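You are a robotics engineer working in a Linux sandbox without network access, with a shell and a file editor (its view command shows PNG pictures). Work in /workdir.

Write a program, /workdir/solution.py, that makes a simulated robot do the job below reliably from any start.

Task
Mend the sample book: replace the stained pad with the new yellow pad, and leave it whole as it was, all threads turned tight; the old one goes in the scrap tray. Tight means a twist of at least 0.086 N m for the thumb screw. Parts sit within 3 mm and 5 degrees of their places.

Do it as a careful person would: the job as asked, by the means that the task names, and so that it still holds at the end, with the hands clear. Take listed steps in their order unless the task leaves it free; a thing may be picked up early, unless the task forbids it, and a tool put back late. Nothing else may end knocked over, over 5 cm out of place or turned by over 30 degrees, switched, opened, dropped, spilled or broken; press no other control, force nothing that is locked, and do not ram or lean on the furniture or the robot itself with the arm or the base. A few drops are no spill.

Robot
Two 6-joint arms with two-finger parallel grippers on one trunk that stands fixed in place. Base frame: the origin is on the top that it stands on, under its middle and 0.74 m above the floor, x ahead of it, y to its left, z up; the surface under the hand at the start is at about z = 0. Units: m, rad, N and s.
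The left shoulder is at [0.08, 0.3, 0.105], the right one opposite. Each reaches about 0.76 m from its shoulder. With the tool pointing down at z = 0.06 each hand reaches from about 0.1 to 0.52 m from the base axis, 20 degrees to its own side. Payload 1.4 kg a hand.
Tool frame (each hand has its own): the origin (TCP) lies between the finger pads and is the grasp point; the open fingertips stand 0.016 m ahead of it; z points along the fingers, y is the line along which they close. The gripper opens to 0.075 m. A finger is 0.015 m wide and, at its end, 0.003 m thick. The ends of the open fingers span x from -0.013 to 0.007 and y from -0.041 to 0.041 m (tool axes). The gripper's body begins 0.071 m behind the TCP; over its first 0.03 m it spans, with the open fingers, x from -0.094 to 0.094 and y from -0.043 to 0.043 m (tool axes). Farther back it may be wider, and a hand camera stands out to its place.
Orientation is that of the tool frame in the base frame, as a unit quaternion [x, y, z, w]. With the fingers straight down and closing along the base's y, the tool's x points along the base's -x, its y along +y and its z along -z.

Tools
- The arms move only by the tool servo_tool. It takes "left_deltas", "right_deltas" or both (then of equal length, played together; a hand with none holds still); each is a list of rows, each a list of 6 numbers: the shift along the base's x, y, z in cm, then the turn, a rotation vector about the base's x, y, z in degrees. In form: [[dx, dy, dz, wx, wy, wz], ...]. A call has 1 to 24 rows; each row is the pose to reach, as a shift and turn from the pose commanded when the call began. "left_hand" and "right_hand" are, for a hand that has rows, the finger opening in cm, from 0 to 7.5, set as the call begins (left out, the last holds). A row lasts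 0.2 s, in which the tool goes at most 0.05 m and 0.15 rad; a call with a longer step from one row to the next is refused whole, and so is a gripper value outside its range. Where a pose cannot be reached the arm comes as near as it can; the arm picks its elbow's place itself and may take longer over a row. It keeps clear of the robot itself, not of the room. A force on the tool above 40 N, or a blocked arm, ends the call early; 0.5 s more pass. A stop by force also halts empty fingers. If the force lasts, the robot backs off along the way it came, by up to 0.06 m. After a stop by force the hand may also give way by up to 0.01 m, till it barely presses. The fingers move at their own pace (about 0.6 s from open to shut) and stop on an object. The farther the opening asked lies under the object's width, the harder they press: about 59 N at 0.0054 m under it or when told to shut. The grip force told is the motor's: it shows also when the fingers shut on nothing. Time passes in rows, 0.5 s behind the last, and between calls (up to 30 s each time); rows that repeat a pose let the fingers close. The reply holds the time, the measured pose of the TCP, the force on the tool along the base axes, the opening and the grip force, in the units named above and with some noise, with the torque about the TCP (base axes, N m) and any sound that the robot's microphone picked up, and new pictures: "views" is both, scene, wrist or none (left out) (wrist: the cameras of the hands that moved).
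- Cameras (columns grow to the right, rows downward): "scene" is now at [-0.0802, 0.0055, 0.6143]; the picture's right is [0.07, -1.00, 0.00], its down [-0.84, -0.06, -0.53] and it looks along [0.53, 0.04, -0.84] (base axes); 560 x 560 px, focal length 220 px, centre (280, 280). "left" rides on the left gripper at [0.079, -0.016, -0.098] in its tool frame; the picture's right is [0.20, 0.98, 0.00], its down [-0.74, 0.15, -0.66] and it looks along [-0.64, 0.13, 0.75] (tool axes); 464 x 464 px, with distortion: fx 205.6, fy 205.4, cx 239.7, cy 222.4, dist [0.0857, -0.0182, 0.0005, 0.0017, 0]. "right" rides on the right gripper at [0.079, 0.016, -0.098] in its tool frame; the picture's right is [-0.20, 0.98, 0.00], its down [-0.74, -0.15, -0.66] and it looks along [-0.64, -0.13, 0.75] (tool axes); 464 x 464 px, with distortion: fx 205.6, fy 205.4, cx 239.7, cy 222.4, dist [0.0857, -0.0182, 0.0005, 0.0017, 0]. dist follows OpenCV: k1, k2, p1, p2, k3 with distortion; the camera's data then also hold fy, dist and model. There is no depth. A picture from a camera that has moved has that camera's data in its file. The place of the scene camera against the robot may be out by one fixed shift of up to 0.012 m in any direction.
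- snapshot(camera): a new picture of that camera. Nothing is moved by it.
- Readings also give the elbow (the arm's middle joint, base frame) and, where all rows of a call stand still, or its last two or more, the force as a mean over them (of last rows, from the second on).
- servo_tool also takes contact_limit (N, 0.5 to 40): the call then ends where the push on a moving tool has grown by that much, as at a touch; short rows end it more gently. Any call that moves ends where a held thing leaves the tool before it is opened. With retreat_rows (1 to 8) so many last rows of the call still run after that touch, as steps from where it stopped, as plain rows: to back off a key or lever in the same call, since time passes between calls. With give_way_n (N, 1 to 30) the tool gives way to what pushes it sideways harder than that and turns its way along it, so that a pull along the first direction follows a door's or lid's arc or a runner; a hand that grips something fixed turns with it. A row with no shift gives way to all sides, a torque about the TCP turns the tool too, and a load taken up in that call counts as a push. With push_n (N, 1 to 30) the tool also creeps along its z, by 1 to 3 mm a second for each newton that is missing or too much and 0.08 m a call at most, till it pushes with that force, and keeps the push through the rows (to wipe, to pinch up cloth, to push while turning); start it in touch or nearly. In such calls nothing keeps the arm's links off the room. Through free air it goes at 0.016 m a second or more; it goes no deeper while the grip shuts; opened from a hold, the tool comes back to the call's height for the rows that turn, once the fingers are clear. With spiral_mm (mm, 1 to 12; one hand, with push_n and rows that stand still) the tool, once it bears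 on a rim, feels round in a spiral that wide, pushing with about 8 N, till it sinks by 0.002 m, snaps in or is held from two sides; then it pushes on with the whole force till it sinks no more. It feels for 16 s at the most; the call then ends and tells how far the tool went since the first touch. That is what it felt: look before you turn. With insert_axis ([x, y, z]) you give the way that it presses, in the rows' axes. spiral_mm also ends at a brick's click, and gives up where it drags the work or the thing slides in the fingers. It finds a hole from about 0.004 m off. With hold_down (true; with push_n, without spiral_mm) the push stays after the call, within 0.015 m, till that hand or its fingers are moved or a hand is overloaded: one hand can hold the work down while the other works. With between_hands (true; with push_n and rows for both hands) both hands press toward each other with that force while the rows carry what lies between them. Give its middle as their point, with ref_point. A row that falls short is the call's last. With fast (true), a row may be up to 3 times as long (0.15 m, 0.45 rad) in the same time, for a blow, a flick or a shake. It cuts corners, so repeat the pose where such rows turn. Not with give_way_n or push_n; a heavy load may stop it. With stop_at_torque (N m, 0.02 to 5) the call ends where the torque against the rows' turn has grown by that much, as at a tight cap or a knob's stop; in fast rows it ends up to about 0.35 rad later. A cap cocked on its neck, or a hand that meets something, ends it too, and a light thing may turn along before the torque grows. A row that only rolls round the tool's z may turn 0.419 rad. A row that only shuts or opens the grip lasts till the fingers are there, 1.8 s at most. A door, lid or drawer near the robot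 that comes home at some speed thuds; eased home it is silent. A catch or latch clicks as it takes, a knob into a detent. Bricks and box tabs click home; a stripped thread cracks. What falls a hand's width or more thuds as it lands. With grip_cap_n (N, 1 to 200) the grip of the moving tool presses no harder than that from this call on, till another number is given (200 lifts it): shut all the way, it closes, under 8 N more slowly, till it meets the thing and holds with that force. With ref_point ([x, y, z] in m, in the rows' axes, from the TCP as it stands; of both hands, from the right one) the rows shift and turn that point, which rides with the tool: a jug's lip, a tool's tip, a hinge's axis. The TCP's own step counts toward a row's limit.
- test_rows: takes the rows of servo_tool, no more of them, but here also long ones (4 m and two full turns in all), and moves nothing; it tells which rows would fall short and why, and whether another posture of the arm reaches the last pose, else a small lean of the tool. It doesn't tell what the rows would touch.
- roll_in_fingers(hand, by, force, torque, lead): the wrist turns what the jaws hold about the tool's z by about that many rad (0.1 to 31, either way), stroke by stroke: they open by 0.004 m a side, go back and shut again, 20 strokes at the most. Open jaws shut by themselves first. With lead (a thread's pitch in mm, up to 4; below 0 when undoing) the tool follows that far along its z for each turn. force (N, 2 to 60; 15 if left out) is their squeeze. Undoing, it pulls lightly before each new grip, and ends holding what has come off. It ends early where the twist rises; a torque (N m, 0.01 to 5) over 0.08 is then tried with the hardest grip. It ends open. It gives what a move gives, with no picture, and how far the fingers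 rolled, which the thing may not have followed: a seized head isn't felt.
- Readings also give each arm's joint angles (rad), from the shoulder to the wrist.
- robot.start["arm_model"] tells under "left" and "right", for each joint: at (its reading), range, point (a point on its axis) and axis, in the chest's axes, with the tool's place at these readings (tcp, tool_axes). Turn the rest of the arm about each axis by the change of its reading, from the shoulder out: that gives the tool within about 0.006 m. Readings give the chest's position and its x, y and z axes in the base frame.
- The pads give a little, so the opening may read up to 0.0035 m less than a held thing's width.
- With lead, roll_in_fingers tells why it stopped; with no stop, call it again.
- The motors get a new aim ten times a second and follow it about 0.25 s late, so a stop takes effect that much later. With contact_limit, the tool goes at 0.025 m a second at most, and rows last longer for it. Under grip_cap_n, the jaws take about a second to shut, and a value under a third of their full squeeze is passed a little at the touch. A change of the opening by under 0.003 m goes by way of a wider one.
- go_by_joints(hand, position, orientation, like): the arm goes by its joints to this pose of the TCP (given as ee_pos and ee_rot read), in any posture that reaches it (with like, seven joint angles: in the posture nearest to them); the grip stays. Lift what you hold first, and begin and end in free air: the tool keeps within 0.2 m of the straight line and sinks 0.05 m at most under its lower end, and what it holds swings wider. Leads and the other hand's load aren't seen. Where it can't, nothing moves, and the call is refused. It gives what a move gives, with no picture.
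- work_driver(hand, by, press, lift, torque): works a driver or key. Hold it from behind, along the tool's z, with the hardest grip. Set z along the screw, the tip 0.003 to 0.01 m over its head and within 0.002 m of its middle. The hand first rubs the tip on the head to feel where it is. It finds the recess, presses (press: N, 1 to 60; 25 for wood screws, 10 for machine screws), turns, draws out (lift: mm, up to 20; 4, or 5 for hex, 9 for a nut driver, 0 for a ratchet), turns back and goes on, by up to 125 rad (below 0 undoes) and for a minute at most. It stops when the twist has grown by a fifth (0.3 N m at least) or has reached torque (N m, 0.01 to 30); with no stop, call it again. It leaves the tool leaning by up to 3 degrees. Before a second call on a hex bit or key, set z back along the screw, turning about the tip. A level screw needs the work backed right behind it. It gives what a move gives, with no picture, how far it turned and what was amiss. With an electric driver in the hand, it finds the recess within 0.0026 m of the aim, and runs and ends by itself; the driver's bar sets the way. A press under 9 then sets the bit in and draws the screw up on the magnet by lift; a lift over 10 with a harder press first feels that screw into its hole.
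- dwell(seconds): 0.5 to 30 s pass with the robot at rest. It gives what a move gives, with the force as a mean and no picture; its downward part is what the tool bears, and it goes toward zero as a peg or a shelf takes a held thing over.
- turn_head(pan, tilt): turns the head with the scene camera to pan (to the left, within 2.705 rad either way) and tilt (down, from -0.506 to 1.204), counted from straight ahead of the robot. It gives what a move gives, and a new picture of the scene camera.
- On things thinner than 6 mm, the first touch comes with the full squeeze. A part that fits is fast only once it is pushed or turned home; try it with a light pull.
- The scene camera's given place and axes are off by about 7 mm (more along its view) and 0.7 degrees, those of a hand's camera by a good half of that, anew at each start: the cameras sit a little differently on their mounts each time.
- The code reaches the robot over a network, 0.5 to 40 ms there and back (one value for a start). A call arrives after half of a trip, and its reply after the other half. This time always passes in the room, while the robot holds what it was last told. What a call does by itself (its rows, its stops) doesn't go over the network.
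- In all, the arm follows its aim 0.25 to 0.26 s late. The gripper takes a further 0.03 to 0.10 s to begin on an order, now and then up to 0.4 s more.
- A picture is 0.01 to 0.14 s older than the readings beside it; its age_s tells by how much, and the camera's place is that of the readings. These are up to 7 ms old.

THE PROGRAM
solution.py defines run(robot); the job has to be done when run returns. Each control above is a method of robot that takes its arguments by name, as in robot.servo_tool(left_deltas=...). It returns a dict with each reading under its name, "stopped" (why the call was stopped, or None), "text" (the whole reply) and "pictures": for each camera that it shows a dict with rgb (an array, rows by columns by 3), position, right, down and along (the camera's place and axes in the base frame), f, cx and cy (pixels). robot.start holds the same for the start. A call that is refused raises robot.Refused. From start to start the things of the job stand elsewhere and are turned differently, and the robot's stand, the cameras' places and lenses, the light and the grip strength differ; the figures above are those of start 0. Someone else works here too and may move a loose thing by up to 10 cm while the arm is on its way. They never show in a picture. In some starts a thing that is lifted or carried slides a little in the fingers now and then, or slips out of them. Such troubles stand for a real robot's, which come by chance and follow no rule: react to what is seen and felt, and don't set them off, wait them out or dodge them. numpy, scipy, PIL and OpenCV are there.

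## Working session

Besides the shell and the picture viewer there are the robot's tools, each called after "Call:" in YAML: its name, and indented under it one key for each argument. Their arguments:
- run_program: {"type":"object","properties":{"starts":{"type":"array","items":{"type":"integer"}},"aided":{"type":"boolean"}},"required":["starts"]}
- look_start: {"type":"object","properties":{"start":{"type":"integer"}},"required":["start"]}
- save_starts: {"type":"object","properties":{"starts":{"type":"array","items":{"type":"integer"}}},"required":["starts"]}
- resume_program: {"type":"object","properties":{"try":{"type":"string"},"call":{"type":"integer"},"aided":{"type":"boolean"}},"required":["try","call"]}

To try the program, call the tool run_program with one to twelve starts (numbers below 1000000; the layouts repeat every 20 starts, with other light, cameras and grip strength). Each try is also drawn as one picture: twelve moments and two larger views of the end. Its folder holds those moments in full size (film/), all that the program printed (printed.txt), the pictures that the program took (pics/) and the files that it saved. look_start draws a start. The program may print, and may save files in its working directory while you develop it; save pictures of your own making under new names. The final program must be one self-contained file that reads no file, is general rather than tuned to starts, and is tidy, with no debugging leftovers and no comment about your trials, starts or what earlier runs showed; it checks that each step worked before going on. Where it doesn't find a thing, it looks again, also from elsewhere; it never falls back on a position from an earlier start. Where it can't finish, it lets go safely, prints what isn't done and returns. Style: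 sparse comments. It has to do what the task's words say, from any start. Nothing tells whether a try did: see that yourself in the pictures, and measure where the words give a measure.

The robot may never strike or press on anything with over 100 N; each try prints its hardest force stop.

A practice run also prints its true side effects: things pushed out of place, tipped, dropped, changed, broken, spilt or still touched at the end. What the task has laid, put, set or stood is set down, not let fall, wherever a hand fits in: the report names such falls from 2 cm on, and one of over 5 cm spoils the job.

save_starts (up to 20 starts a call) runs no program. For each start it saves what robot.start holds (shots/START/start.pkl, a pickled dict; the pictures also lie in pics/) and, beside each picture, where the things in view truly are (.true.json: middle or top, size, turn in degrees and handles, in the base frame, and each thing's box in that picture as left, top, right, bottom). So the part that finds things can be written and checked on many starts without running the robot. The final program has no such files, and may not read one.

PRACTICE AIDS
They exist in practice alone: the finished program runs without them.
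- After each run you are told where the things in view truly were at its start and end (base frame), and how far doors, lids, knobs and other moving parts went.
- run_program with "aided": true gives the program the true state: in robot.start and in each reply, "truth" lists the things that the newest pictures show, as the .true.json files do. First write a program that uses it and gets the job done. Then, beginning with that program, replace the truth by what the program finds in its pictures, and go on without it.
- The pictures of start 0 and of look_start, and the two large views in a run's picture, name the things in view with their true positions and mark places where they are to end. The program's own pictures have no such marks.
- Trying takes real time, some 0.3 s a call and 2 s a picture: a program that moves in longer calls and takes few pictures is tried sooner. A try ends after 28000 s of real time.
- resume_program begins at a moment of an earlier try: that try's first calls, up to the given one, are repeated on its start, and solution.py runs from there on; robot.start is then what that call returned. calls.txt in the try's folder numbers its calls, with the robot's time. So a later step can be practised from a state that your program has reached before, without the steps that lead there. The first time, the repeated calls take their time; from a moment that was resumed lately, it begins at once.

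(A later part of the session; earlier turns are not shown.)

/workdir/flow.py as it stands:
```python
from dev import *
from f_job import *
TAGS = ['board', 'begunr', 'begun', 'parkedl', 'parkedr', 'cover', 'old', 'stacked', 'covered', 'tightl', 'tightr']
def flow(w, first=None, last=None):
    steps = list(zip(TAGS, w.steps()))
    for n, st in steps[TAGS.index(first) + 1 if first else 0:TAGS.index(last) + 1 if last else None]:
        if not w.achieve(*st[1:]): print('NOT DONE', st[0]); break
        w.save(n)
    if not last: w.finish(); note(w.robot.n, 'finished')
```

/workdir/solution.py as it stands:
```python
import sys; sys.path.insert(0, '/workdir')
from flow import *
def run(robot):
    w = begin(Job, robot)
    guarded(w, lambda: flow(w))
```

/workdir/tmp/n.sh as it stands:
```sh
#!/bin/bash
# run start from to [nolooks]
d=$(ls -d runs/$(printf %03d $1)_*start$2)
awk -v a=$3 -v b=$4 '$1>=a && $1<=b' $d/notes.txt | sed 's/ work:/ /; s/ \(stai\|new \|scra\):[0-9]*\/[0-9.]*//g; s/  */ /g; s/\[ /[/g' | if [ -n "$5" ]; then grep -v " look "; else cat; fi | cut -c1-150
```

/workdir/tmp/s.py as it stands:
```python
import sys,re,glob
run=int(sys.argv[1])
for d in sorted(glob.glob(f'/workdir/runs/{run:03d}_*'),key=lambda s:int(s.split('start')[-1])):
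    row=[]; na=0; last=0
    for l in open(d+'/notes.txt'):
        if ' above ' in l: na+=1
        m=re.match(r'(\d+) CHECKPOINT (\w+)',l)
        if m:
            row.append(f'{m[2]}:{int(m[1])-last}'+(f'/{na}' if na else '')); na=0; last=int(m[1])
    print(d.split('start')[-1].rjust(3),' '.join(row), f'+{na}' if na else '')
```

Call:
run_program:
  starts: [101,202,210,240,243,248,252,253,254,256,257,244]
  aided: true

```text
start 101: the program ran to its end; ended at 1125 s after 727 calls; force stops 0; side effects: none; picture: runs/034_start101/film.png
truly, at the start (base frame, m): blue pad middle [0.332, 0.023, 0.02], turned -90.0 degrees; green pad middle [0.332, 0.023, 0.029], turned -90.0 degrees; yellow pad middle [0.272, 0.248, 0.025], turned -90.0 degrees; titled cover middle [0.332, 0.023, 0.045], turned -90.0 degrees; thumb screw middle [0.347, 0.078, 0.049], turned -90.0 degrees; thumb screw middle [0.347, -0.032, 0.049], turned -90.0 degrees; stained pad middle [0.332, 0.023, 0.038], turned -90.0 degrees; scrap tray top [0.277, -0.202, 0.016], turned -90.0 degrees; scrap tray middle [0.277, -0.202, 0.023], turned -90.0 degrees; grey work board middle [0.357, 0.023, 0.012], turned -90.0 degrees; back cover middle [0.332, 0.023, 0.029], turned -90.0 degrees; leaflet middle [0.634, 0.02, 0.133], turned -87.0 degrees; blue paste cloth middle [0.282, -0.62, 0.027], its own corners [[0.344, -0.62, 0.015], [0.302, -0.696, 0.006], [0.351, -0.654, 0.006], [0.242, -0.529, 0.001]], 20% lying open; rag tray middle [0.387, -0.632, 0.007], turned -90.0 degrees; yellow duster middle [0.514, -0.643, 0.024], its own corners [[0.421, -0.615, 0.007], [0.455, -0.665, 0.006], [0.565, -0.721, 0.006], [0.52, -0.542, 0.016]], 25% lying open
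truly, at the end (base frame, m): blue pad middle [0.332, 0.023, 0.02], turned -90.0 degrees; green pad middle [0.333, 0.023, 0.029], turned -90.0 degrees; yellow pad middle [0.332, 0.023, 0.038], turned -90.0 degrees; titled cover middle [0.332, 0.023, 0.045], turned -91.0 degrees; thumb screw middle [0.348, 0.078, 0.049], turned 5.0 degrees; thumb screw middle [0.347, -0.032, 0.049], turned 1.0 degrees; stained pad middle [0.279, -0.201, 0.021], turned -91.0 degrees; scrap tray top [0.277, -0.202, 0.016], turned -90.0 degrees; scrap tray middle [0.277, -0.202, 0.023], turned -90.0 degrees; blue paste cloth middle [0.282, -0.62, 0.027], its own corners [[0.344, -0.62, 0.015], [0.302, -0.696, 0.006], [0.351, -0.654, 0.006], [0.242, -0.529, 0.001]], 20% lying open; rag tray middle [0.387, -0.632, 0.007], turned -90.0 degrees; back cover middle [0.332, 0.023, 0.029], turned -90.0 degrees; grey work board middle [0.357, 0.023, 0.012], turned -90.0 degrees; yellow duster middle [0.514, -0.643, 0.024], its own corners [[0.421, -0.615, 0.007], [0.455, -0.665, 0.006], [0.565, -0.721, 0.006], [0.52, -0.542, 0.016]], 25% lying open

start 202: the program ran to its end; ended at 1232 s after 773 calls; force stops 0; side effects: none; picture: runs/034_start202/film.png
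truly, at the start (base frame, m): blue pad middle [0.332, 0.023, 0.02], turned -90.0 degrees; green pad middle [0.332, 0.023, 0.029], turned -90.0 degrees; yellow pad middle [0.272, 0.248, 0.025], turned -90.0 degrees; titled cover middle [0.332, 0.023, 0.045], turned -90.0 degrees; thumb screw middle [0.347, 0.078, 0.049], turned -90.0 degrees; thumb screw middle [0.347, -0.032, 0.049], turned -90.0 degrees; stained pad middle [0.332, 0.023, 0.038], turned -90.0 degrees; scrap tray top [0.277, -0.202, 0.016], turned -90.0 degrees; scrap tray middle [0.277, -0.202, 0.023], turned -90.0 degrees; grey work board middle [0.357, 0.023, 0.012], turned -90.0 degrees; leaflet middle [0.637, 0.113, 0.133], turned -87.0 degrees; back cover middle [0.332, 0.023, 0.029], turned -90.0 degrees; blue paste cloth middle [0.282, -0.62, 0.027], its own corners [[0.344, -0.62, 0.015], [0.302, -0.696, 0.006], [0.351, -0.654, 0.006], [0.242, -0.529, 0.001]], 20% lying open; rag tray middle [0.387, -0.632, 0.007], turned -90.0 degrees; yellow duster middle [0.514, -0.643, 0.024], its own corners [[0.421, -0.615, 0.007], [0.455, -0.665, 0.006], [0.565, -0.721, 0.006], [0.52, -0.542, 0.016]], 25% lying open
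truly, at the end (base frame, m): blue pad middle [0.333, 0.023, 0.02], turned -90.0 degrees; green pad middle [0.333, 0.023, 0.029], turned -90.0 degrees; yellow pad middle [0.333, 0.023, 0.038], turned -90.0 degrees; titled cover middle [0.333, 0.022, 0.045], turned -91.0 degrees; thumb screw middle [0.348, 0.078, 0.049], turned 10.0 degrees; thumb screw middle [0.347, -0.032, 0.049], turned 11.0 degrees; stained pad middle [0.278, -0.203, 0.021], turned -90.0 degrees; scrap tray top [0.277, -0.202, 0.016], turned -90.0 degrees; scrap tray middle [0.277, -0.202, 0.023], turned -90.0 degrees; blue paste cloth middle [0.282, -0.62, 0.027], its own corners [[0.344, -0.62, 0.015], [0.302, -0.696, 0.006], [0.351, -0.654, 0.006], [0.242, -0.529, 0.001]], 20% lying open; rag tray middle [0.387, -0.632, 0.007], turned -90.0 degrees; back cover middle [0.332, 0.023, 0.029], turned -90.0 degrees; grey work board middle [0.357, 0.023, 0.012], turned -90.0 degrees; yellow duster middle [0.514, -0.643, 0.024], its own corners [[0.421, -0.615, 0.007], [0.455, -0.665, 0.006], [0.565, -0.721, 0.006], [0.52, -0.542, 0.016]], 25% lying open; leaflet middle [0.637, 0.113, 0.133], turned -87.0 degrees
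Trouble: the cover slipped out of the fingers.
Trouble: the left arm was stopped (stopped in row 5 (left hand): the held thing left the tool; the commanded pose is now the measured one).

start 210: the program ran to its end; ended at 1082 s after 669 calls; force stops 0; side effects: none; picture: runs/034_start210/film.png
truly, at the start (base frame, m): blue pad middle [0.332, -0.027, 0.02], turned -90.0 degrees; green pad middle [0.332, -0.027, 0.029], turned -90.0 degrees; yellow pad middle [0.272, 0.198, 0.025], turned -90.0 degrees; titled cover middle [0.332, -0.027, 0.045], turned -90.0 degrees; thumb screw middle [0.347, 0.028, 0.049], turned -90.0 degrees; thumb screw middle [0.347, -0.082, 0.049], turned -90.0 degrees; stained pad middle [0.332, -0.027, 0.038], turned -90.0 degrees; scrap tray top [0.277, -0.252, 0.016], turned -90.0 degrees; scrap tray middle [0.277, -0.252, 0.023], turned -90.0 degrees; grey work board middle [0.357, -0.027, 0.012], turned -90.0 degrees; back cover middle [0.332, -0.027, 0.029], turned -90.0 degrees; leaflet middle [0.634, -0.1, 0.133], turned -93.0 degrees; blue paste cloth middle [0.282, -0.67, 0.027], its own corners [[0.344, -0.67, 0.015], [0.302, -0.746, 0.006], [0.351, -0.704, 0.006], [0.242, -0.579, 0.001]], 20% lying open; rag tray middle [0.387, -0.682, 0.007], turned -90.0 degrees; yellow duster middle [0.514, -0.693, 0.024], its own corners [[0.421, -0.665, 0.007], [0.455, -0.715, 0.006], [0.565, -0.771, 0.006], [0.52, -0.592, 0.016]], 25% lying open
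truly, at the end (base frame, m): blue pad middle [0.333, -0.027, 0.02], turned -90.0 degrees; green pad middle [0.333, -0.027, 0.029], turned -90.0 degrees; yellow pad middle [0.332, -0.027, 0.038], turned -90.0 degrees; titled cover middle [0.332, -0.027, 0.045], turned -90.0 degrees; thumb screw middle [0.347, 0.028, 0.049], turned -3.0 degrees; thumb screw middle [0.347, -0.082, 0.049], turned 8.0 degrees; stained pad middle [0.277, -0.253, 0.021], turned -90.0 degrees; scrap tray top [0.277, -0.252, 0.016], turned -90.0 degrees; scrap tray middle [0.277, -0.252, 0.023], turned -90.0 degrees; blue paste cloth middle [0.282, -0.67, 0.027], its own corners [[0.344, -0.67, 0.015], [0.302, -0.746, 0.006], [0.351, -0.704, 0.006], [0.242, -0.579, 0.001]], 20% lying open; back cover middle [0.332, -0.027, 0.029], turned -90.0 degrees; grey work board middle [0.357, -0.027, 0.012], turned -90.0 degrees; rag tray middle [0.387, -0.682, 0.007], turned -90.0 degrees; yellow duster middle [0.514, -0.693, 0.024], its own corners [[0.421, -0.665, 0.007], [0.455, -0.715, 0.006], [0.565, -0.771, 0.006], [0.52, -0.592, 0.016]], 25% lying open; leaflet middle [0.634, -0.1, 0.133], turned -93.0 degrees

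start 240: the program ran to its end; ended at 1087 s after 688 calls; force stops 0; side effects: none; picture: runs/034_start240/film.png
truly, at the start (base frame, m): blue pad middle [0.332, 0.023, 0.02], turned -90.0 degrees; green pad middle [0.332, 0.023, 0.029], turned -90.0 degrees; yellow pad middle [0.272, 0.248, 0.025], turned -90.0 degrees; titled cover middle [0.332, 0.023, 0.045], turned -90.0 degrees; thumb screw middle [0.347, 0.078, 0.049], turned -90.0 degrees; thumb screw middle [0.347, -0.032, 0.049], turned -90.0 degrees; stained pad middle [0.332, 0.023, 0.038], turned -90.0 degrees; scrap tray top [0.277, -0.202, 0.016], turned -90.0 degrees; scrap tray middle [0.277, -0.202, 0.023], turned -90.0 degrees; leaflet middle [0.635, 0.119, 0.133], turned -92.0 degrees; grey work board middle [0.357, 0.023, 0.012], turned -90.0 degrees; back cover middle [0.332, 0.023, 0.029], turned -90.0 degrees; blue paste cloth middle [0.282, -0.62, 0.027], its own corners [[0.344, -0.62, 0.015], [0.302, -0.696, 0.006], [0.351, -0.654, 0.006], [0.242, -0.529, 0.001]], 20% lying open; rag tray middle [0.387, -0.632, 0.007], turned -90.0 degrees; yellow duster middle [0.514, -0.643, 0.024], its own corners [[0.421, -0.615, 0.007], [0.455, -0.665, 0.006], [0.565, -0.721, 0.006], [0.52, -0.542, 0.016]], 25% lying open
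truly, at the end (base frame, m): blue pad middle [0.332, 0.023, 0.02], turned -91.0 degrees; green pad middle [0.332, 0.023, 0.029], turned -91.0 degrees; yellow pad middle [0.332, 0.024, 0.038], turned -90.0 degrees; titled cover middle [0.332, 0.023, 0.045], turned -90.0 degrees; thumb screw middle [0.348, 0.078, 0.049], turned 16.0 degrees; thumb screw middle [0.347, -0.032, 0.049], turned -19.0 degrees; stained pad middle [0.276, -0.203, 0.021], turned -90.0 degrees; scrap tray top [0.277, -0.202, 0.016], turned -90.0 degrees; scrap tray middle [0.277, -0.202, 0.023], turned -90.0 degrees; blue paste cloth middle [0.282, -0.62, 0.027], its own corners [[0.344, -0.62, 0.015], [0.302, -0.696, 0.006], [0.351, -0.654, 0.006], [0.242, -0.529, 0.001]], 20% lying open; rag tray middle [0.387, -0.632, 0.007], turned -90.0 degrees; back cover middle [0.332, 0.023, 0.029], turned -90.0 degrees; grey work board middle [0.357, 0.023, 0.012], turned -90.0 degrees; yellow duster middle [0.514, -0.643, 0.024], its own corners [[0.421, -0.615, 0.007], [0.455, -0.665, 0.006], [0.565, -0.721, 0.006], [0.52, -0.542, 0.016]], 25% lying open; leaflet middle [0.635, 0.119, 0.133], turned -92.0 degrees

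start 243: the program ran to its end; ended at 1082 s after 684 calls; force stops 0; side effects: none; picture: runs/034_start243/film.png
truly, at the start (base frame, m): blue pad middle [0.332, -0.027, 0.02], turned -90.0 degrees; green pad middle [0.332, -0.027, 0.029], turned -90.0 degrees; yellow pad middle [0.272, 0.198, 0.025], turned -90.0 degrees; titled cover middle [0.332, -0.027, 0.045], turned -90.0 degrees; thumb screw middle [0.347, 0.028, 0.049], turned -90.0 degrees; thumb screw middle [0.347, -0.082, 0.049], turned -90.0 degrees; stained pad middle [0.332, -0.027, 0.038], turned -90.0 degrees; scrap tray top [0.277, -0.252, 0.016], turned -90.0 degrees; scrap tray middle [0.277, -0.252, 0.023], turned -90.0 degrees; grey work board middle [0.357, -0.027, 0.012], turned -90.0 degrees; back cover middle [0.332, -0.027, 0.029], turned -90.0 degrees; leaflet middle [0.648, -0.024, 0.133], turned -90.0 degrees; blue paste cloth middle [0.282, -0.67, 0.027], its own corners [[0.344, -0.67, 0.015], [0.302, -0.746, 0.006], [0.351, -0.704, 0.006], [0.242, -0.579, 0.001]], 20% lying open; rag tray middle [0.387, -0.682, 0.007], turned -90.0 degrees; yellow duster middle [0.514, -0.693, 0.024], its own corners [[0.421, -0.665, 0.007], [0.455, -0.715, 0.006], [0.565, -0.771, 0.006], [0.52, -0.592, 0.016]], 25% lying open
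truly, at the end (base frame, m): blue pad middle [0.333, -0.027, 0.02], turned -90.0 degrees; green pad middle [0.333, -0.027, 0.029], turned -90.0 degrees; yellow pad middle [0.333, -0.027, 0.038], turned -90.0 degrees; titled cover middle [0.333, -0.027, 0.045], turned -90.0 degrees; thumb screw middle [0.347, 0.028, 0.049], turned 1.0 degrees; thumb screw middle [0.347, -0.082, 0.049], turned 8.0 degrees; stained pad middle [0.278, -0.252, 0.021], turned -91.0 degrees; scrap tray top [0.277, -0.252, 0.016], turned -90.0 degrees; scrap tray middle [0.277, -0.252, 0.023], turned -90.0 degrees; back cover middle [0.332, -0.027, 0.029], turned -90.0 degrees; blue paste cloth middle [0.282, -0.67, 0.027], its own corners [[0.344, -0.67, 0.015], [0.302, -0.746, 0.006], [0.351, -0.704, 0.006], [0.242, -0.579, 0.001]], 20% lying open; grey work board middle [0.357, -0.027, 0.012], turned -90.0 degrees; rag tray middle [0.387, -0.682, 0.007], turned -90.0 degrees; yellow duster middle [0.514, -0.693, 0.024], its own corners [[0.421, -0.665, 0.007], [0.455, -0.715, 0.006], [0.565, -0.771, 0.006], [0.52, -0.592, 0.016]], 25% lying open

start 248: the program ran to its end; ended at 1107 s after 716 calls; force stops 0; side effects: none; picture: runs/034_start248/film.png
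truly, at the start (base frame, m): blue pad middle [0.332, 0.023, 0.02], turned -90.0 degrees; green pad middle [0.332, 0.023, 0.029], turned -90.0 degrees; yellow pad middle [0.272, 0.248, 0.025], turned -90.0 degrees; titled cover middle [0.332, 0.023, 0.045], turned -90.0 degrees; thumb screw middle [0.347, 0.078, 0.049], turned -90.0 degrees; thumb screw middle [0.347, -0.032, 0.049], turned -90.0 degrees; stained pad middle [0.332, 0.023, 0.038], turned -90.0 degrees; scrap tray top [0.277, -0.202, 0.016], turned -90.0 degrees; scrap tray middle [0.277, -0.202, 0.023], turned -90.0 degrees; grey work board middle [0.357, 0.023, 0.012], turned -90.0 degrees; back cover middle [0.332, 0.023, 0.029], turned -90.0 degrees; blue paste cloth middle [0.282, -0.62, 0.027], its own corners [[0.344, -0.62, 0.015], [0.302, -0.696, 0.006], [0.351, -0.654, 0.006], [0.242, -0.529, 0.001]], 20% lying open; rag tray middle [0.387, -0.632, 0.007], turned -90.0 degrees; leaflet middle [0.648, -0.016, 0.133], turned -91.0 degrees; yellow duster middle [0.514, -0.643, 0.024], its own corners [[0.421, -0.615, 0.007], [0.455, -0.665, 0.006], [0.565, -0.721, 0.006], [0.52, -0.542, 0.016]], 25% lying open
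truly, at the end (base frame, m): blue pad middle [0.332, 0.023, 0.02], turned -90.0 degrees; green pad middle [0.331, 0.023, 0.029], turned -90.0 degrees; yellow pad middle [0.331, 0.024, 0.038], turned -91.0 degrees; titled cover middle [0.331, 0.024, 0.045], turned -90.0 degrees; thumb screw middle [0.347, 0.078, 0.049], turned 14.0 degrees; thumb screw middle [0.347, -0.032, 0.049], turned -32.0 degrees; stained pad middle [0.278, -0.203, 0.021], turned -91.0 degrees; scrap tray top [0.277, -0.202, 0.016], turned -90.0 degrees; scrap tray middle [0.277, -0.202, 0.023], turned -90.0 degrees; blue paste cloth middle [0.282, -0.62, 0.027], its own corners [[0.344, -0.62, 0.015], [0.302, -0.696, 0.006], [0.351, -0.654, 0.006], [0.242, -0.529, 0.001]], 20% lying open; rag tray middle [0.387, -0.632, 0.007], turned -90.0 degrees; back cover middle [0.332, 0.023, 0.029], turned -90.0 degrees; grey work board middle [0.357, 0.023, 0.012], turned -90.0 degrees; yellow duster middle [0.514, -0.643, 0.024], its own corners [[0.421, -0.615, 0.007], [0.455, -0.665, 0.006], [0.565, -0.721, 0.006], [0.52, -0.542, 0.016]], 25% lying open

start 252: the program ran to its end; ended at 1073 s after 678 calls; force stops 0; side effects: none; picture: runs/034_start252/film.png
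truly, at the start (base frame, m): blue pad middle [0.332, 0.023, 0.02], turned -90.0 degrees; green pad middle [0.332, 0.023, 0.029], turned -90.0 degrees; yellow pad middle [0.272, 0.248, 0.025], turned -90.0 degrees; titled cover middle [0.332, 0.023, 0.045], turned -90.0 degrees; thumb screw middle [0.347, 0.078, 0.049], turned -90.0 degrees; thumb screw middle [0.347, -0.032, 0.049], turned -90.0 degrees; stained pad middle [0.332, 0.023, 0.038], turned -90.0 degrees; scrap tray top [0.277, -0.202, 0.016], turned -90.0 degrees; scrap tray middle [0.277, -0.202, 0.023], turned -90.0 degrees; grey work board middle [0.357, 0.023, 0.012], turned -90.0 degrees; back cover middle [0.332, 0.023, 0.029], turned -90.0 degrees; leaflet middle [0.627, 0.059, 0.133], turned -90.0 degrees; blue paste cloth middle [0.282, -0.62, 0.027], its own corners [[0.344, -0.62, 0.015], [0.302, -0.696, 0.006], [0.351, -0.654, 0.006], [0.242, -0.529, 0.001]], 20% lying open; rag tray middle [0.387, -0.632, 0.007], turned -90.0 degrees; yellow duster middle [0.514, -0.643, 0.024], its own corners [[0.421, -0.615, 0.007], [0.455, -0.665, 0.006], [0.565, -0.721, 0.006], [0.52, -0.542, 0.016]], 25% lying open
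truly, at the end (base frame, m): blue pad middle [0.332, 0.023, 0.02], turned -90.0 degrees; green pad middle [0.332, 0.023, 0.029], turned -90.0 degrees; yellow pad middle [0.333, 0.023, 0.038], turned -90.0 degrees; titled cover middle [0.332, 0.023, 0.045], turned -91.0 degrees; thumb screw middle [0.347, 0.078, 0.049], turned 9.0 degrees; thumb screw middle [0.347, -0.032, 0.049], turned 14.0 degrees; stained pad middle [0.278, -0.202, 0.021], turned -91.0 degrees; scrap tray top [0.277, -0.202, 0.016], turned -90.0 degrees; scrap tray middle [0.277, -0.202, 0.023], turned -90.0 degrees; blue paste cloth middle [0.282, -0.62, 0.027], its own corners [[0.344, -0.62, 0.015], [0.302, -0.696, 0.006], [0.351, -0.654, 0.006], [0.242, -0.529, 0.001]], 20% lying open; rag tray middle [0.387, -0.632, 0.007], turned -90.0 degrees; back cover middle [0.332, 0.023, 0.029], turned -90.0 degrees; grey work board middle [0.357, 0.023, 0.012], turned -90.0 degrees; yellow duster middle [0.514, -0.643, 0.024], its own corners [[0.421, -0.615, 0.007], [0.455, -0.665, 0.006], [0.565, -0.721, 0.006], [0.52, -0.542, 0.016]], 25% lying open; leaflet middle [0.627, 0.059, 0.133], turned -90.0 degrees

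start 253: the program ran to its end; ended at 1094 s after 674 calls; force stops 0; side effects: none; picture: runs/034_start253/film.png
truly, at the start (base frame, m): blue pad middle [0.332, -0.027, 0.02], turned -90.0 degrees; green pad middle [0.332, -0.027, 0.029], turned -90.0 degrees; yellow pad middle [0.272, 0.198, 0.025], turned -90.0 degrees; titled cover middle [0.332, -0.027, 0.045], turned -90.0 degrees; thumb screw middle [0.347, 0.028, 0.049], turned -90.0 degrees; thumb screw middle [0.347, -0.082, 0.049], turned -90.0 degrees; stained pad middle [0.332, -0.027, 0.038], turned -90.0 degrees; scrap tray top [0.277, -0.252, 0.016], turned -90.0 degrees; scrap tray middle [0.277, -0.252, 0.023], turned -90.0 degrees; grey work board middle [0.357, -0.027, 0.012], turned -90.0 degrees; back cover middle [0.332, -0.027, 0.029], turned -90.0 degrees; leaflet middle [0.636, -0.038, 0.133], turned -93.0 degrees; blue paste cloth middle [0.282, -0.67, 0.027], its own corners [[0.344, -0.67, 0.015], [0.302, -0.746, 0.006], [0.351, -0.704, 0.006], [0.242, -0.579, 0.001]], 20% lying open; rag tray middle [0.387, -0.682, 0.007], turned -90.0 degrees; yellow duster middle [0.514, -0.693, 0.024], its own corners [[0.421, -0.665, 0.007], [0.455, -0.715, 0.006], [0.565, -0.771, 0.006], [0.52, -0.592, 0.016]], 25% lying open
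truly, at the end (base frame, m): blue pad middle [0.332, -0.027, 0.02], turned -90.0 degrees; green pad middle [0.332, -0.027, 0.029], turned -90.0 degrees; yellow pad middle [0.332, -0.026, 0.038], turned -90.0 degrees; titled cover middle [0.332, -0.027, 0.045], turned -90.0 degrees; thumb screw middle [0.347, 0.028, 0.049], turned 10.0 degrees; thumb screw middle [0.347, -0.082, 0.049], turned 9.0 degrees; stained pad middle [0.277, -0.252, 0.021], turned -91.0 degrees; scrap tray top [0.277, -0.252, 0.016], turned -90.0 degrees; scrap tray middle [0.277, -0.252, 0.023], turned -90.0 degrees; blue paste cloth middle [0.282, -0.67, 0.027], its own corners [[0.344, -0.67, 0.015], [0.302, -0.746, 0.006], [0.351, -0.704, 0.006], [0.242, -0.579, 0.001]], 20% lying open; back cover middle [0.332, -0.027, 0.029], turned -90.0 degrees; grey work board middle [0.357, -0.027, 0.012], turned -90.0 degrees; rag tray middle [0.387, -0.682, 0.007], turned -90.0 degrees; yellow duster middle [0.514, -0.693, 0.024], its own corners [[0.421, -0.665, 0.007], [0.455, -0.715, 0.006], [0.565, -0.771, 0.006], [0.52, -0.592, 0.016]], 25% lying open

start 254: the program ran to its end; ended at 1094 s after 678 calls; force stops 0; side effects: none; picture: runs/034_start254/film.png
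truly, at the start (base frame, m): blue pad middle [0.332, 0.023, 0.02], turned -90.0 degrees; green pad middle [0.332, 0.023, 0.029], turned -90.0 degrees; yellow pad middle [0.272, 0.248, 0.025], turned -90.0 degrees; titled cover middle [0.332, 0.023, 0.045], turned -90.0 degrees; thumb screw middle [0.347, 0.078, 0.049], turned -90.0 degrees; thumb screw middle [0.347, -0.032, 0.049], turned -90.0 degrees; stained pad middle [0.332, 0.023, 0.038], turned -90.0 degrees; scrap tray top [0.277, -0.202, 0.016], turned -90.0 degrees; scrap tray middle [0.277, -0.202, 0.023], turned -90.0 degrees; grey work board middle [0.357, 0.023, 0.012], turned -90.0 degrees; back cover middle [0.332, 0.023, 0.029], turned -90.0 degrees; leaflet middle [0.63, 0.017, 0.133], turned -92.0 degrees; blue paste cloth middle [0.282, -0.62, 0.027], its own corners [[0.344, -0.62, 0.015], [0.302, -0.696, 0.006], [0.351, -0.654, 0.006], [0.242, -0.529, 0.001]], 20% lying open; rag tray middle [0.387, -0.632, 0.007], turned -90.0 degrees; yellow duster middle [0.514, -0.643, 0.024], its own corners [[0.421, -0.615, 0.007], [0.455, -0.665, 0.006], [0.565, -0.721, 0.006], [0.52, -0.542, 0.016]], 25% lying open
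truly, at the end (base frame, m): blue pad middle [0.332, 0.022, 0.02], turned -90.0 degrees; green pad middle [0.332, 0.022, 0.029], turned -90.0 degrees; yellow pad middle [0.332, 0.023, 0.038], turned -90.0 degrees; titled cover middle [0.333, 0.022, 0.045], turned -91.0 degrees; thumb screw middle [0.347, 0.077, 0.049], turned 20.0 degrees; thumb screw middle [0.347, -0.033, 0.049], turned 14.0 degrees; stained pad middle [0.279, -0.203, 0.021], turned -90.0 degrees; scrap tray top [0.277, -0.202, 0.016], turned -90.0 degrees; scrap tray middle [0.277, -0.202, 0.023], turned -90.0 degrees; blue paste cloth middle [0.282, -0.62, 0.027], its own corners [[0.344, -0.62, 0.015], [0.302, -0.696, 0.006], [0.351, -0.654, 0.006], [0.242, -0.529, 0.001]], 20% lying open; rag tray middle [0.387, -0.632, 0.007], turned -90.0 degrees; back cover middle [0.332, 0.023, 0.029], turned -90.0 degrees; grey work board middle [0.357, 0.023, 0.012], turned -90.0 degrees; yellow duster middle [0.514, -0.643, 0.024], its own corners [[0.421, -0.615, 0.007], [0.455, -0.665, 0.006], [0.565, -0.721, 0.006], [0.52, -0.542, 0.016]], 25% lying open

start 256: the program ran to its end; ended at 1180 s after 718 calls; force stops 0; side effects: none; picture: runs/034_start256/film.png
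truly, at the start (base frame, m): blue pad middle [0.332, -0.027, 0.02], turned -90.0 degrees; green pad middle [0.332, -0.027, 0.029], turned -90.0 degrees; yellow pad middle [0.272, 0.198, 0.025], turned -90.0 degrees; titled cover middle [0.332, -0.027, 0.045], turned -90.0 degrees; thumb screw middle [0.347, 0.028, 0.049], turned -90.0 degrees; thumb screw middle [0.347, -0.082, 0.049], turned -90.0 degrees; stained pad middle [0.332, -0.027, 0.038], turned -90.0 degrees; scrap tray top [0.277, -0.252, 0.016], turned -90.0 degrees; scrap tray middle [0.277, -0.252, 0.023], turned -90.0 degrees; grey work board middle [0.357, -0.027, 0.012], turned -90.0 degrees; back cover middle [0.332, -0.027, 0.029], turned -90.0 degrees; leaflet middle [0.638, -0.052, 0.133], turned -93.0 degrees; blue paste cloth middle [0.282, -0.67, 0.027], its own corners [[0.344, -0.67, 0.015], [0.302, -0.746, 0.006], [0.351, -0.704, 0.006], [0.242, -0.579, 0.001]], 20% lying open; rag tray middle [0.387, -0.682, 0.007], turned -90.0 degrees; yellow duster middle [0.514, -0.693, 0.024], its own corners [[0.421, -0.665, 0.007], [0.455, -0.715, 0.006], [0.565, -0.771, 0.006], [0.52, -0.592, 0.016]], 25% lying open
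truly, at the end (base frame, m): blue pad middle [0.332, -0.028, 0.02], turned -91.0 degrees; green pad middle [0.332, -0.028, 0.029], turned -91.0 degrees; yellow pad middle [0.333, -0.028, 0.038], turned -90.0 degrees; titled cover middle [0.333, -0.028, 0.045], turned -90.0 degrees; thumb screw middle [0.348, 0.027, 0.049], turned 14.0 degrees; thumb screw middle [0.347, -0.083, 0.049], turned 11.0 degrees; stained pad middle [0.277, -0.252, 0.021], turned -90.0 degrees; scrap tray top [0.277, -0.252, 0.016], turned -90.0 degrees; scrap tray middle [0.277, -0.252, 0.023], turned -90.0 degrees; back cover middle [0.332, -0.027, 0.029], turned -90.0 degrees; blue paste cloth middle [0.282, -0.67, 0.027], its own corners [[0.344, -0.67, 0.015], [0.302, -0.746, 0.006], [0.351, -0.704, 0.006], [0.242, -0.579, 0.001]], 20% lying open; grey work board middle [0.357, -0.027, 0.012], turned -90.0 degrees; rag tray middle [0.387, -0.682, 0.007], turned -90.0 degrees; yellow duster middle [0.514, -0.693, 0.024], its own corners [[0.421, -0.665, 0.007], [0.455, -0.715, 0.006], [0.565, -0.771, 0.006], [0.52, -0.592, 0.016]], 25% lying open
Trouble: the stained pad slipped out of the fingers.

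start 257: the program ran to its end; ended at 1111 s after 727 calls; force stops 0; side effects: none; picture: runs/034_start257/film.png
truly, at the start (base frame, m): blue pad middle [0.332, 0.023, 0.02], turned -90.0 degrees; green pad middle [0.332, 0.023, 0.029], turned -90.0 degrees; yellow pad middle [0.272, 0.248, 0.025], turned -90.0 degrees; titled cover middle [0.332, 0.023, 0.045], turned -90.0 degrees; thumb screw middle [0.347, 0.078, 0.049], turned -90.0 degrees; thumb screw middle [0.347, -0.032, 0.049], turned -90.0 degrees; stained pad middle [0.332, 0.023, 0.038], turned -90.0 degrees; scrap tray top [0.277, -0.202, 0.016], turned -90.0 degrees; scrap tray middle [0.277, -0.202, 0.023], turned -90.0 degrees; grey work board middle [0.357, 0.023, 0.012], turned -90.0 degrees; back cover middle [0.332, 0.023, 0.029], turned -90.0 degrees; blue paste cloth middle [0.282, -0.62, 0.027], its own corners [[0.344, -0.62, 0.015], [0.302, -0.696, 0.006], [0.351, -0.654, 0.006], [0.242, -0.529, 0.001]], 20% lying open; rag tray middle [0.387, -0.632, 0.007], turned -90.0 degrees; leaflet middle [0.637, 0.005, 0.133], turned -91.0 degrees; yellow duster middle [0.514, -0.643, 0.024], its own corners [[0.421, -0.615, 0.007], [0.455, -0.665, 0.006], [0.565, -0.721, 0.006], [0.52, -0.542, 0.016]], 25% lying open
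truly, at the end (base frame, m): blue pad middle [0.332, 0.023, 0.02], turned -91.0 degrees; green pad middle [0.333, 0.023, 0.029], turned -91.0 degrees; yellow pad middle [0.332, 0.024, 0.038], turned -91.0 degrees; titled cover middle [0.332, 0.024, 0.045], turned -91.0 degrees; thumb screw middle [0.348, 0.078, 0.049], turned 14.0 degrees; thumb screw middle [0.347, -0.032, 0.049], turned -5.0 degrees; stained pad middle [0.278, -0.202, 0.021], turned -90.0 degrees; scrap tray top [0.277, -0.202, 0.016], turned -90.0 degrees; scrap tray middle [0.277, -0.202, 0.023], turned -90.0 degrees; blue paste cloth middle [0.282, -0.62, 0.027], its own corners [[0.344, -0.62, 0.015], [0.302, -0.696, 0.006], [0.351, -0.654, 0.006], [0.242, -0.529, 0.001]], 20% lying open; rag tray middle [0.387, -0.632, 0.007], turned -90.0 degrees; back cover middle [0.332, 0.023, 0.029], turned -90.0 degrees; grey work board middle [0.357, 0.023, 0.012], turned -90.0 degrees; yellow duster middle [0.514, -0.643, 0.024], its own corners [[0.421, -0.615, 0.007], [0.455, -0.665, 0.006], [0.565, -0.721, 0.006], [0.52, -0.542, 0.016]], 25% lying open

start 244: the program ran to its end; ended at 1307 s after 826 calls; force stops 0; side effects: none; picture: runs/034_start244/film.png
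truly, at the start (base frame, m): blue pad middle [0.332, 0.073, 0.02], turned -90.0 degrees; green pad middle [0.332, 0.073, 0.029], turned -90.0 degrees; yellow pad middle [0.272, 0.298, 0.025], turned -90.0 degrees; titled cover middle [0.332, 0.073, 0.045], turned -90.0 degrees; thumb screw middle [0.347, 0.128, 0.049], turned -90.0 degrees; thumb screw middle [0.347, 0.018, 0.049], turned -90.0 degrees; stained pad middle [0.332, 0.073, 0.038], turned -90.0 degrees; scrap tray top [0.277, -0.152, 0.016], turned -90.0 degrees; scrap tray middle [0.277, -0.152, 0.023], turned -90.0 degrees; grey work board middle [0.357, 0.073, 0.012], turned -90.0 degrees; back cover middle [0.332, 0.073, 0.029], turned -90.0 degrees; rag tray middle [0.387, -0.582, 0.007], turned -90.0 degrees; blue paste cloth middle [0.282, -0.57, 0.027], its own corners [[0.344, -0.57, 0.015], [0.302, -0.646, 0.006], [0.351, -0.604, 0.006], [0.242, -0.479, 0.001]], 20% lying open; leaflet middle [0.641, 0.073, 0.133], turned -90.0 degrees; yellow duster middle [0.514, -0.593, 0.024], its own corners [[0.421, -0.565, 0.007], [0.455, -0.615, 0.006], [0.565, -0.671, 0.006], [0.52, -0.492, 0.016]], 25% lying open
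truly, at the end (base frame, m): blue pad middle [0.332, 0.073, 0.02], turned -90.0 degrees; green pad middle [0.333, 0.073, 0.029], turned -90.0 degrees; yellow pad middle [0.333, 0.073, 0.038], turned -90.0 degrees; titled cover middle [0.333, 0.074, 0.045], turned -90.0 degrees; thumb screw middle [0.348, 0.128, 0.049], turned 10.0 degrees; thumb screw middle [0.347, 0.018, 0.049], turned 73.0 degrees; stained pad middle [0.275, -0.153, 0.021], turned -90.0 degrees; scrap tray top [0.277, -0.152, 0.016], turned -90.0 degrees; scrap tray middle [0.277, -0.152, 0.023], turned -90.0 degrees; blue paste cloth middle [0.282, -0.57, 0.027], its own corners [[0.344, -0.57, 0.015], [0.302, -0.646, 0.006], [0.351, -0.604, 0.006], [0.242, -0.479, 0.001]], 20% lying open; rag tray middle [0.387, -0.582, 0.007], turned -90.0 degrees; back cover middle [0.332, 0.073, 0.029], turned -90.0 degrees; grey work board middle [0.357, 0.073, 0.012], turned -90.0 degrees; yellow duster middle [0.514, -0.593, 0.024], its own corners [[0.421, -0.565, 0.007], [0.455, -0.615, 0.006], [0.565, -0.671, 0.006], [0.52, -0.492, 0.016]], 25% lying open
Trouble: the right thumb screw slipped out of the fingers.
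```

```bash
cd /workdir && python build.py solution.py && python tmp/s.py 34; for d in runs/034_*; do echo $d; grep -E " gripped | tight " $d/notes.txt | sed 's/  */ /g; s/\[ /[/g' | cut -c1-120; done
```

```text
1807 lines []
101 board:0 begunr:8 begun:10 parkedl:114/1 parkedr:110/1 cover:35 old:46 overn:23 stacked:21/1 overc:23 covered:49/1 overl:32 inl:31/1 tightl:78 overr:27 inr:31/1 tightr:86 
202 board:0 begunr:8 begun:10 parkedl:109/1 parkedr:118/1 cover:36 old:44 overn:22 stacked:15/1 overc:53 covered:28/3 overl:26 inl:31/1 inl:82 tightl:17 overr:38 inr:49/1 tightr:84 
210 board:0 begunr:8 begun:9 parkedl:99/1 parkedr:107/1 cover:35 old:45 overn:22 stacked:17/1 overc:24 covered:14/1 overl:24 inl:44/1 tightl:84 overr:29 inr:36/1 tightr:69 
240 board:0 begunr:8 begun:10 parkedl:107/1 parkedr:111/1 cover:28 old:45 overn:23 stacked:22/1 overc:21 covered:15/1 overl:23 inl:36/1 tightl:82 overr:26 inr:31/1 tightr:97 
243 board:0 begunr:8 begun:9 parkedl:113/1 parkedr:105/1 cover:38 old:52 overn:24 stacked:21/1 overc:22 covered:36/1 overl:25 inl:25/1 tightl:79 overr:25 inr:24/1 tightr:76 
244 board:0 begunr:8 begun:10 parkedl:97/1 parkedr:244/3 cover:36 old:38 overn:23 stacked:20/1 overc:23 covered:20/1 overl:20 inl:22/1 tightl:77 overr:68 inr:25/1 tightr:92 
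248 board:0 begunr:8 begun:10 parkedl:105/1 parkedr:121/1 cover:37 old:50 overn:23 stacked:26/1 overc:23 covered:16/1 overl:30 inl:27/1 tightl:91 overr:21 inr:34/1 tightr:91 
252 board:0 begunr:8 begun:10 parkedl:113/1 parkedr:107/1 cover:34 old:45 overn:22 stacked:23/1 overc:22 covered:12/1 overl:21 inl:19/1 tightl:81 overr:41 inr:26/1 tightr:91 
253 board:0 begunr:8 begun:9 parkedl:96/1 parkedr:117/1 cover:34 old:47 overn:23 stacked:13/1 overc:27 covered:21/1 overl:25 inl:29/1 tightl:90 overr:25 inr:25/1 tightr:81 
254 board:0 begunr:8 begun:10 parkedl:109/1 parkedr:108/1 cover:32 old:45 overn:22 stacked:26/1 overc:24 covered:22/1 overl:28 inl:27/1 tightl:76 overr:27 inr:28/1 tightr:83 
256 board:0 begunr:8 begun:9 parkedl:104/1 parkedr:105/1 cover:32 old:84 overn:22 stacked:23/1 overc:26 covered:12/1 overl:22 inl:48/1 tightl:88 overr:26 inr:29/1 tightr:78 
257 board:0 begunr:8 begun:9 parkedl:102/1 parkedr:116/1 cover:28 old:43 overn:20 stacked:17/1 overc:28 covered:19/1 overl:42 inl:30/1 tightl:89 overr:23 inr:59/1 tightr:91 
runs/034_start101
468 gripped [109.3 25.05 24. -0. 0. 0.06] true ([109, 24, 27], 151.0, 1)
580 tight [15.42 54.84 47.07 0.13 -0.16 0. ] true ([16, 55, 49], 95.0, 0)
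603 gripped [108.81 -24.58 24. -0. 0. 0.12] true ([109, -25, 27], 150.0, 1)
724 tight [14.53 -55.15 46.63 0.08 -0.01 0. ] true ([15, -55, 49], 91.0, 0)
runs/034_start202
464 gripped [109.32 25. 24. -0. 0. 0.06] true ([109, 24, 27], 164.0, 0)
599 tight [15.41 54.93 45.36 -0.26 -0.13 0. ] true ([16, 55, 49], 100.0, 0)
631 gripped [108.61 -24.59 24. 0. 0. -0.01] true ([109, -25, 27], 154.0, 1)
770 tight [14.54 -55.15 45.22 0.07 -0.02 0. ] true ([15, -55, 49], 101.0, 0)
runs/034_start210
399 gripped [109.31 21.82 24. -0. 0. 0.01] true ([109, 23, 27], 163.0, 2)
532 tight [15.07 55.01 46.26 -0.02 0.1 -0. ] true ([15, 55, 49], 87.0, 0)
554 gripped [109.09 -24.29 24. 0. 0. 0.04] true ([109, -24, 27], 158.0, 0)
666 tight [14.73 -55.08 45.97 0.03 0.01 -0. ] true ([15, -55, 49], 98.0, 0)
runs/034_start240
409 gripped [109.24 26.03 24. -0. 0. -0.05] true ([109, 25, 27], 154.0, 0)
531 tight [15.24 54.92 47.29 -0.02 -0.19 0. ] true ([15, 55, 49], 101.0, 0)
553 gripped [108.88 -22.91 24. -0. 0. 0.02] true ([109, -23, 27], 143.0, 2)
685 tight [16.03 -54.7 48.39 -0.02 -0.05 0. ] true ([15, -55, 49], 71.0, 0)
runs/034_start243
450 gripped [108.28 24.75 24. -0. 0. -0.01] true ([109, 24, 27], 161.0, 2)
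557 tight [15.09 54.97 46.01 0. 0.03 -0. ] true ([15, 55, 49], 90.0, 0)
579 gripped [108.7 -24.74 24. 0. 0. 0.06] true ([109, -25, 27], 159.0, 0)
682 tight [14.8 -55.07 45.07 0.05 -0. -0. ] true ([15, -55, 49], 98.0, 0)
runs/034_start244
536 gripped [108.83 21.41 24. 0. 0. -0.07] true ([109, 23, 27], 146.0, 0)
638 tight [15.43 54.82 46.58 0.19 -0.2 0. ] true ([15, 55, 49], 100.0, 0)
703 gripped [109.28 -27.82 24. 0. 0. -0.07] true ([110, -25, 27], 230.0, 3)
823 tight [14.76 -55.08 46.81 0.07 -0.11 0. ] true ([15, -55, 49], 163.0, 0)
runs/034_start248
446 gripped [108.95 21.44 24. 0. 0. 0.08] true ([110, 23, 27], 156.0, 0)
567 tight [15.41 54.89 46.99 0.01 0.08 -0. ] true ([15, 55, 49], 104.0, 0)
585 gripped [108.95 -22.64 24. 0. 0. 0. ] true ([109, -23, 27], 150.0, 0)
713 tight [14.67 -55.13 45.5 0.13 0.06 -0. ] true ([15, -55, 49], 58.0, 0)
runs/034_start252
413 gripped [110.17 24.53 24. -0. 0. 0.05] true ([111, 24, 27], 161.0, 0)
517 tight [15.37 54.9 46.7 0.03 0.01 0. ] true ([16, 55, 49], 99.0, 0)
551 gripped [109.37 -25.15 24. 0. 0. 0.03] true ([109, -25, 27], 156.0, 1)
675 tight [14.43 -55.18 45.96 0.1 0. -0. ] true ([15, -55, 49], 104.0, 0)
runs/034_start253
417 gripped [108.6 24.58 24. 0. 0. 0.04] true ([109, 24, 27], 164.0, 1)
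539 tight [14.99 55.01 47.76 0.01 0.1 0. ] true ([15, 55, 49], 100.0, 0)
561 gripped [108.96 -24.58 24. 0. 0. 0.06] true ([110, -24, 27], 160.0, 0)
670 tight [14.94 -55.04 45.92 0.14 -0. -0. ] true ([15, -55, 49], 99.0, 0)
runs/034_start254
429 gripped [109.03 25.42 24. -0. 0. 0.1 ] true ([109, 24, 27], 168.0, 1)
537 tight [15.43 54.84 45.98 0.15 -0.12 0. ] true ([15, 55, 49], 110.0, 0)
561 gripped [108.67 -24.59 24. 0. 0. 0.02] true ([109, -25, 27], 159.0, 5)
675 tight [14.56 -55.11 44.42 -0.06 -0.05 -0. ] true ([15, -56, 49], 104.0, 0)
runs/034_start256
443 gripped [108.96 23.47 24. 0. 0. -0.06] true ([111, 23, 27], 166.0, 1)
583 tight [14.95 55. 45.71 0. -0.12 0. ] true ([16, 54, 49], 104.0, 0)
606 gripped [108.74 -24.71 24. 0. 0. 0.04] true ([109, -25, 27], 138.0, 0)
716 tight [14.44 -55.19 46.17 0.19 -0.01 -0. ] true ([15, -56, 49], 101.0, 0)
runs/034_start257
428 gripped [108.78 23.8 24. -0. 0. -0.03] true ([109, 24, 27], 156.0, 1)
551 tight [15.72 54.76 46.52 0.11 -0.16 0. ] true ([15, 55, 49], 103.0, 0)
569 gripped [109.46 -22.92 24. -0. 0. -0.04] true ([110, -23, 27], 158.0, 0)
724 tight [14.47 -55.13 47.04 -0.04 -0.11 0. ] true ([15, -55, 49], 85.0, 0)
```

```bash
cd /workdir && bash tmp/n.sh 34 202 495 605 x; echo; bash tmp/n.sh 34 244 640 830 x; echo; bash tmp/n.sh 34 248 610 720 x | grep -E "twist|tight"
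```

```text
497 lifted 3.4 0.1 follows 2.2 [15.76 54.94 53. 1.74 -0.88 -113.34] true ([16, 55, 56], 51.0, 1)
500 CHECKPOINT inl t=794
505 twist 0.05 [14.96 55.01 50.65 0. 0. 0. ] true ([16, 55, 53], 229.0, 0)
511 twist 0.07 [15.33 54.91 50.29 0. 0. 0. ] true ([16, 55, 53], 47.0, 0)
517 twist 0.06 [15.39 54.89 49.93 0. 0. 0. ] true ([16, 55, 52], 225.0, 0)
523 twist 0.03 [15.46 54.87 49.58 0. 0. 0. ] true ([15, 55, 52], 43.0, 0)
529 twist 0.07 [15.33 54.91 49.22 0. 0. 0. ] true ([16, 55, 52], 221.0, 0)
535 twist 0.07 [15.48 54.87 48.86 0. 0. 0. ] true ([16, 55, 51], 39.0, 0)
541 twist 0.09 [15.51 54.86 48.51 0. 0. 0. ] true ([16, 55, 51], 217.0, 0)
548 twist 0.04 [15.48 54.87 48.15 0. 0. 0. ] true ([16, 55, 51], 35.0, 0)
555 twist 0.05 [15.53 54.85 47.79 0. 0. 0. ] true ([16, 55, 50], 213.0, 0)
562 twist 0.04 [15.55 54.85 47.43 0. 0. 0. ] true ([16, 55, 50], 30.0, 0)
570 twist 0.09 [15.51 54.86 47.08 0. 0. 0. ] true ([16, 56, 49], 208.0, 0)
576 short twist 0.07 [15.39 54.89 47.03 0. 0. 0. ] true ([16, 56, 49], 185.0, 0)
577 short twist 0.12 [15.39 54.89 47. 0. 0. 0. ] true ([16, 56, 49], 160.0, 0)
578 short twist 0.14 [15.39 54.89 47. 0. 0. 0. ] true ([16, 55, 49], 136.0, 0)
579 short twist 0.26 [15.39 54.89 47. 0. 0. 0. ] true ([16, 55, 49], 115.0, 0)
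580 short twist 0.14 [15.39 54.89 47. 0. 0. 0. ] true ([16, 55, 49], 107.0, 0)
582 TROUBLE Trouble('the left arm was stopped (stopped in row 5 (left hand): the held thing left the tool; the commanded pose is now the measured one)
582 CHECKPOINT inl t=942
594 short twist 0.25 [15.21 54.94 47. 0. 0. 0. ] true ([16, 55, 49], 106.0, 0)
595 short twist 0.34 [15.21 54.94 47. 0. 0. 0. ] true ([16, 55, 49], 100.0, 0)
599 tight [15.41 54.93 45.36 -0.26 -0.13 0. ] true ([16, 55, 49], 100.0, 0)
599 CHECKPOINT tightl t=968
603 book [1.14 0.55 0.16 0.41 -0.39 -0.49] true ([0, 0, 29], 0.0, 0)

640 book [1. 0.87 -0.07 0.1 -0.53 -0.5 ] true ([0, 0, 29], 0.0, 0)
643 bore -55 None [0.66 0.81 0. 0. -0. -0.46] true ([0, 0, 29], 0.0, 0)
703 gripped [109.28 -27.82 24. 0. 0. -0.07] true ([110, -25, 27], 230.0, 3)
706 CHECKPOINT overr t=1121
713 above [0.6 -0.45 7.83 0.33 0.24 -0.33] true ([15, -55, 62], 220.0, 2)
714 pressed [1.45 -0.32 -0.96 1.32 1.39 -0.36] true ([16, -55, 54], 221.0, 2)
715 down [0.08 -0.9 -0.18 1.31 1.37 -0.5 ] true ([16, -55, 54], 221.0, 2)
717 turned [-0.42 -0.9 -0.52 1.71 -0.52 -99.63] true ([15, -55, 53], 122.0, 0)
728 lifted 5.1 -0.1 follows 4.2 [14.06 -56.03 54.91 1.93 -0.89 -108.38] true ([15, -55, 58], 121.0, 2)
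731 CHECKPOINT inr t=1146
736 twist 0.07 [14.76 -55.07 50.65 0. 0. 0. ] true ([15, -55, 53], -60.0, 0)
747 twist 0.05 [14.65 -55.09 50.29 0. 0. 0. ] true ([15, -55, 53], 118.0, 0)
755 twist 0.04 [14.64 -55.1 49.93 0. 0. 0. ] true ([15, -55, 52], -64.0, 0)
762 twist 0.06 [14.71 -55.08 49.58 0. 0. 0. ] true ([15, -55, 52], 113.0, 0)
768 twist 0.07 [14.8 -55.05 49.22 0. 0. 0. ] true ([16, -54, 52], -69.0, 0)
775 twist 0.1 [14.98 -55. 48.86 0. 0. 0. ] true ([16, -55, 51], 109.0, 0)
782 twist 0.08 [15.01 -55. 48.51 0. 0. 0. ] true ([16, -55, 51], -73.0, 0)
791 twist 0.09 [15.04 -54.99 48.15 0. 0. 0. ] true ([16, -55, 51], 105.0, 0)
798 twist 0.06 [15.07 -54.98 47.79 0. 0. 0. ] true ([16, -55, 50], -77.0, 0)
804 twist 0.1 [15.07 -54.98 47.43 0. 0. 0. ] true ([16, -55, 50], 101.0, 0)
810 twist 0.07 [15.12 -54.97 47.08 0. 0. 0. ] true ([16, -55, 49], -81.0, 0)
816 short twist 0.05 [15.1 -54.97 47.03 0. 0. 0. ] true ([15, -54, 50], 255.0, 0)
817 short twist 0.08 [15.1 -54.97 47. 0. 0. 0. ] true ([15, -54, 50], 230.0, 0)
818 short twist 0.08 [15.1 -54.97 47. 0. 0. 0. ] true ([16, -54, 49], 205.0, 0)
819 short twist 0.2 [15.1 -54.97 47. 0. 0. 0. ] true ([15, -55, 49], 181.0, 0)
820 short twist 0.28 [15.1 -54.97 47. 0. 0. 0. ] true ([15, -55, 49], 163.0, 0)
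823 tight [14.76 -55.08 46.81 0.07 -0.11 0. ] true ([15, -55, 49], 163.0, 0)
823 CHECKPOINT tightr t=1298
826 finished

626 twist 0.07 [14.51 -55.13 50.65 0. 0. 0. ] true ([15, -55, 53], 209.0, 0)
632 twist 0.07 [14.83 -55.05 50.29 0. 0. 0. ] true ([15, -55, 53], 26.0, 0)
640 twist 0.09 [14.85 -55.04 49.93 0. 0. 0. ] true ([15, -55, 53], 205.0, 0)
647 twist 0.04 [15.1 -54.97 49.58 0. 0. 0. ] true ([14, -55, 52], 25.0, 1)
653 twist 0.06 [15.07 -54.98 49.22 0. 0. 0. ] true ([15, -55, 52], 205.0, 0)
659 twist 0.05 [15.16 -54.96 48.86 0. 0. 0. ] true ([14, -55, 52], 23.0, 1)
665 twist 0.07 [15.11 -54.97 48.51 0. 0. 0. ] true ([15, -55, 51], 203.0, 0)
671 twist 0.08 [15.02 -55. 48.15 0. 0. 0. ] true ([14, -55, 51], 23.0, 1)
678 twist 0.06 [15.18 -54.95 47.79 0. 0. 0. ] true ([15, -55, 50], 203.0, 0)
685 twist 0.07 [15.11 -54.97 47.43 0. 0. 0. ] true ([14, -55, 50], 23.0, 1)
691 twist 0.06 [15.21 -54.94 47.08 0. 0. 0. ] true ([15, -55, 50], 203.0, 0)
697 short twist 0.06 [15.15 -54.96 47.03 0. 0. 0. ] true ([16, -54, 50], 181.0, 0)
698 short twist 0.08 [15.15 -54.96 47. 0. 0. 0. ] true ([16, -54, 49], 155.0, 0)
699 short twist 0.07 [15.15 -54.96 47. 0. 0. 0. ] true ([15, -55, 49], 130.0, 0)
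700 short twist 0.09 [15.15 -54.96 47. 0. 0. 0. ] true ([15, -55, 49], 105.0, 0)
701 short twist 0.19 [15.15 -54.96 47. 0. 0. 0. ] true ([15, -55, 49], 81.0, 0)
702 short twist 0.27 [15.15 -54.96 47. 0. 0. 0. ] true ([15, -55, 49], 66.0, 0)
703 short twist 0.19 [15.15 -54.96 47. 0. 0. 0. ] true ([14, -55, 49], 65.0, 0)
704 short twist 0.29 [15.15 -54.96 47. 0. 0. 0. ] true ([14, -55, 49], 59.0, 0)
710 short twist 0.22 [15.25 -54.93 47. 0. 0. 0. ] true ([14, -55, 49], 58.0, 0)
713 tight [14.67 -55.13 45.5 0.13 0.06 -0. ] true ([15, -55, 49], 58.0, 0)
713 CHECKPOINT tightr t=1098
```

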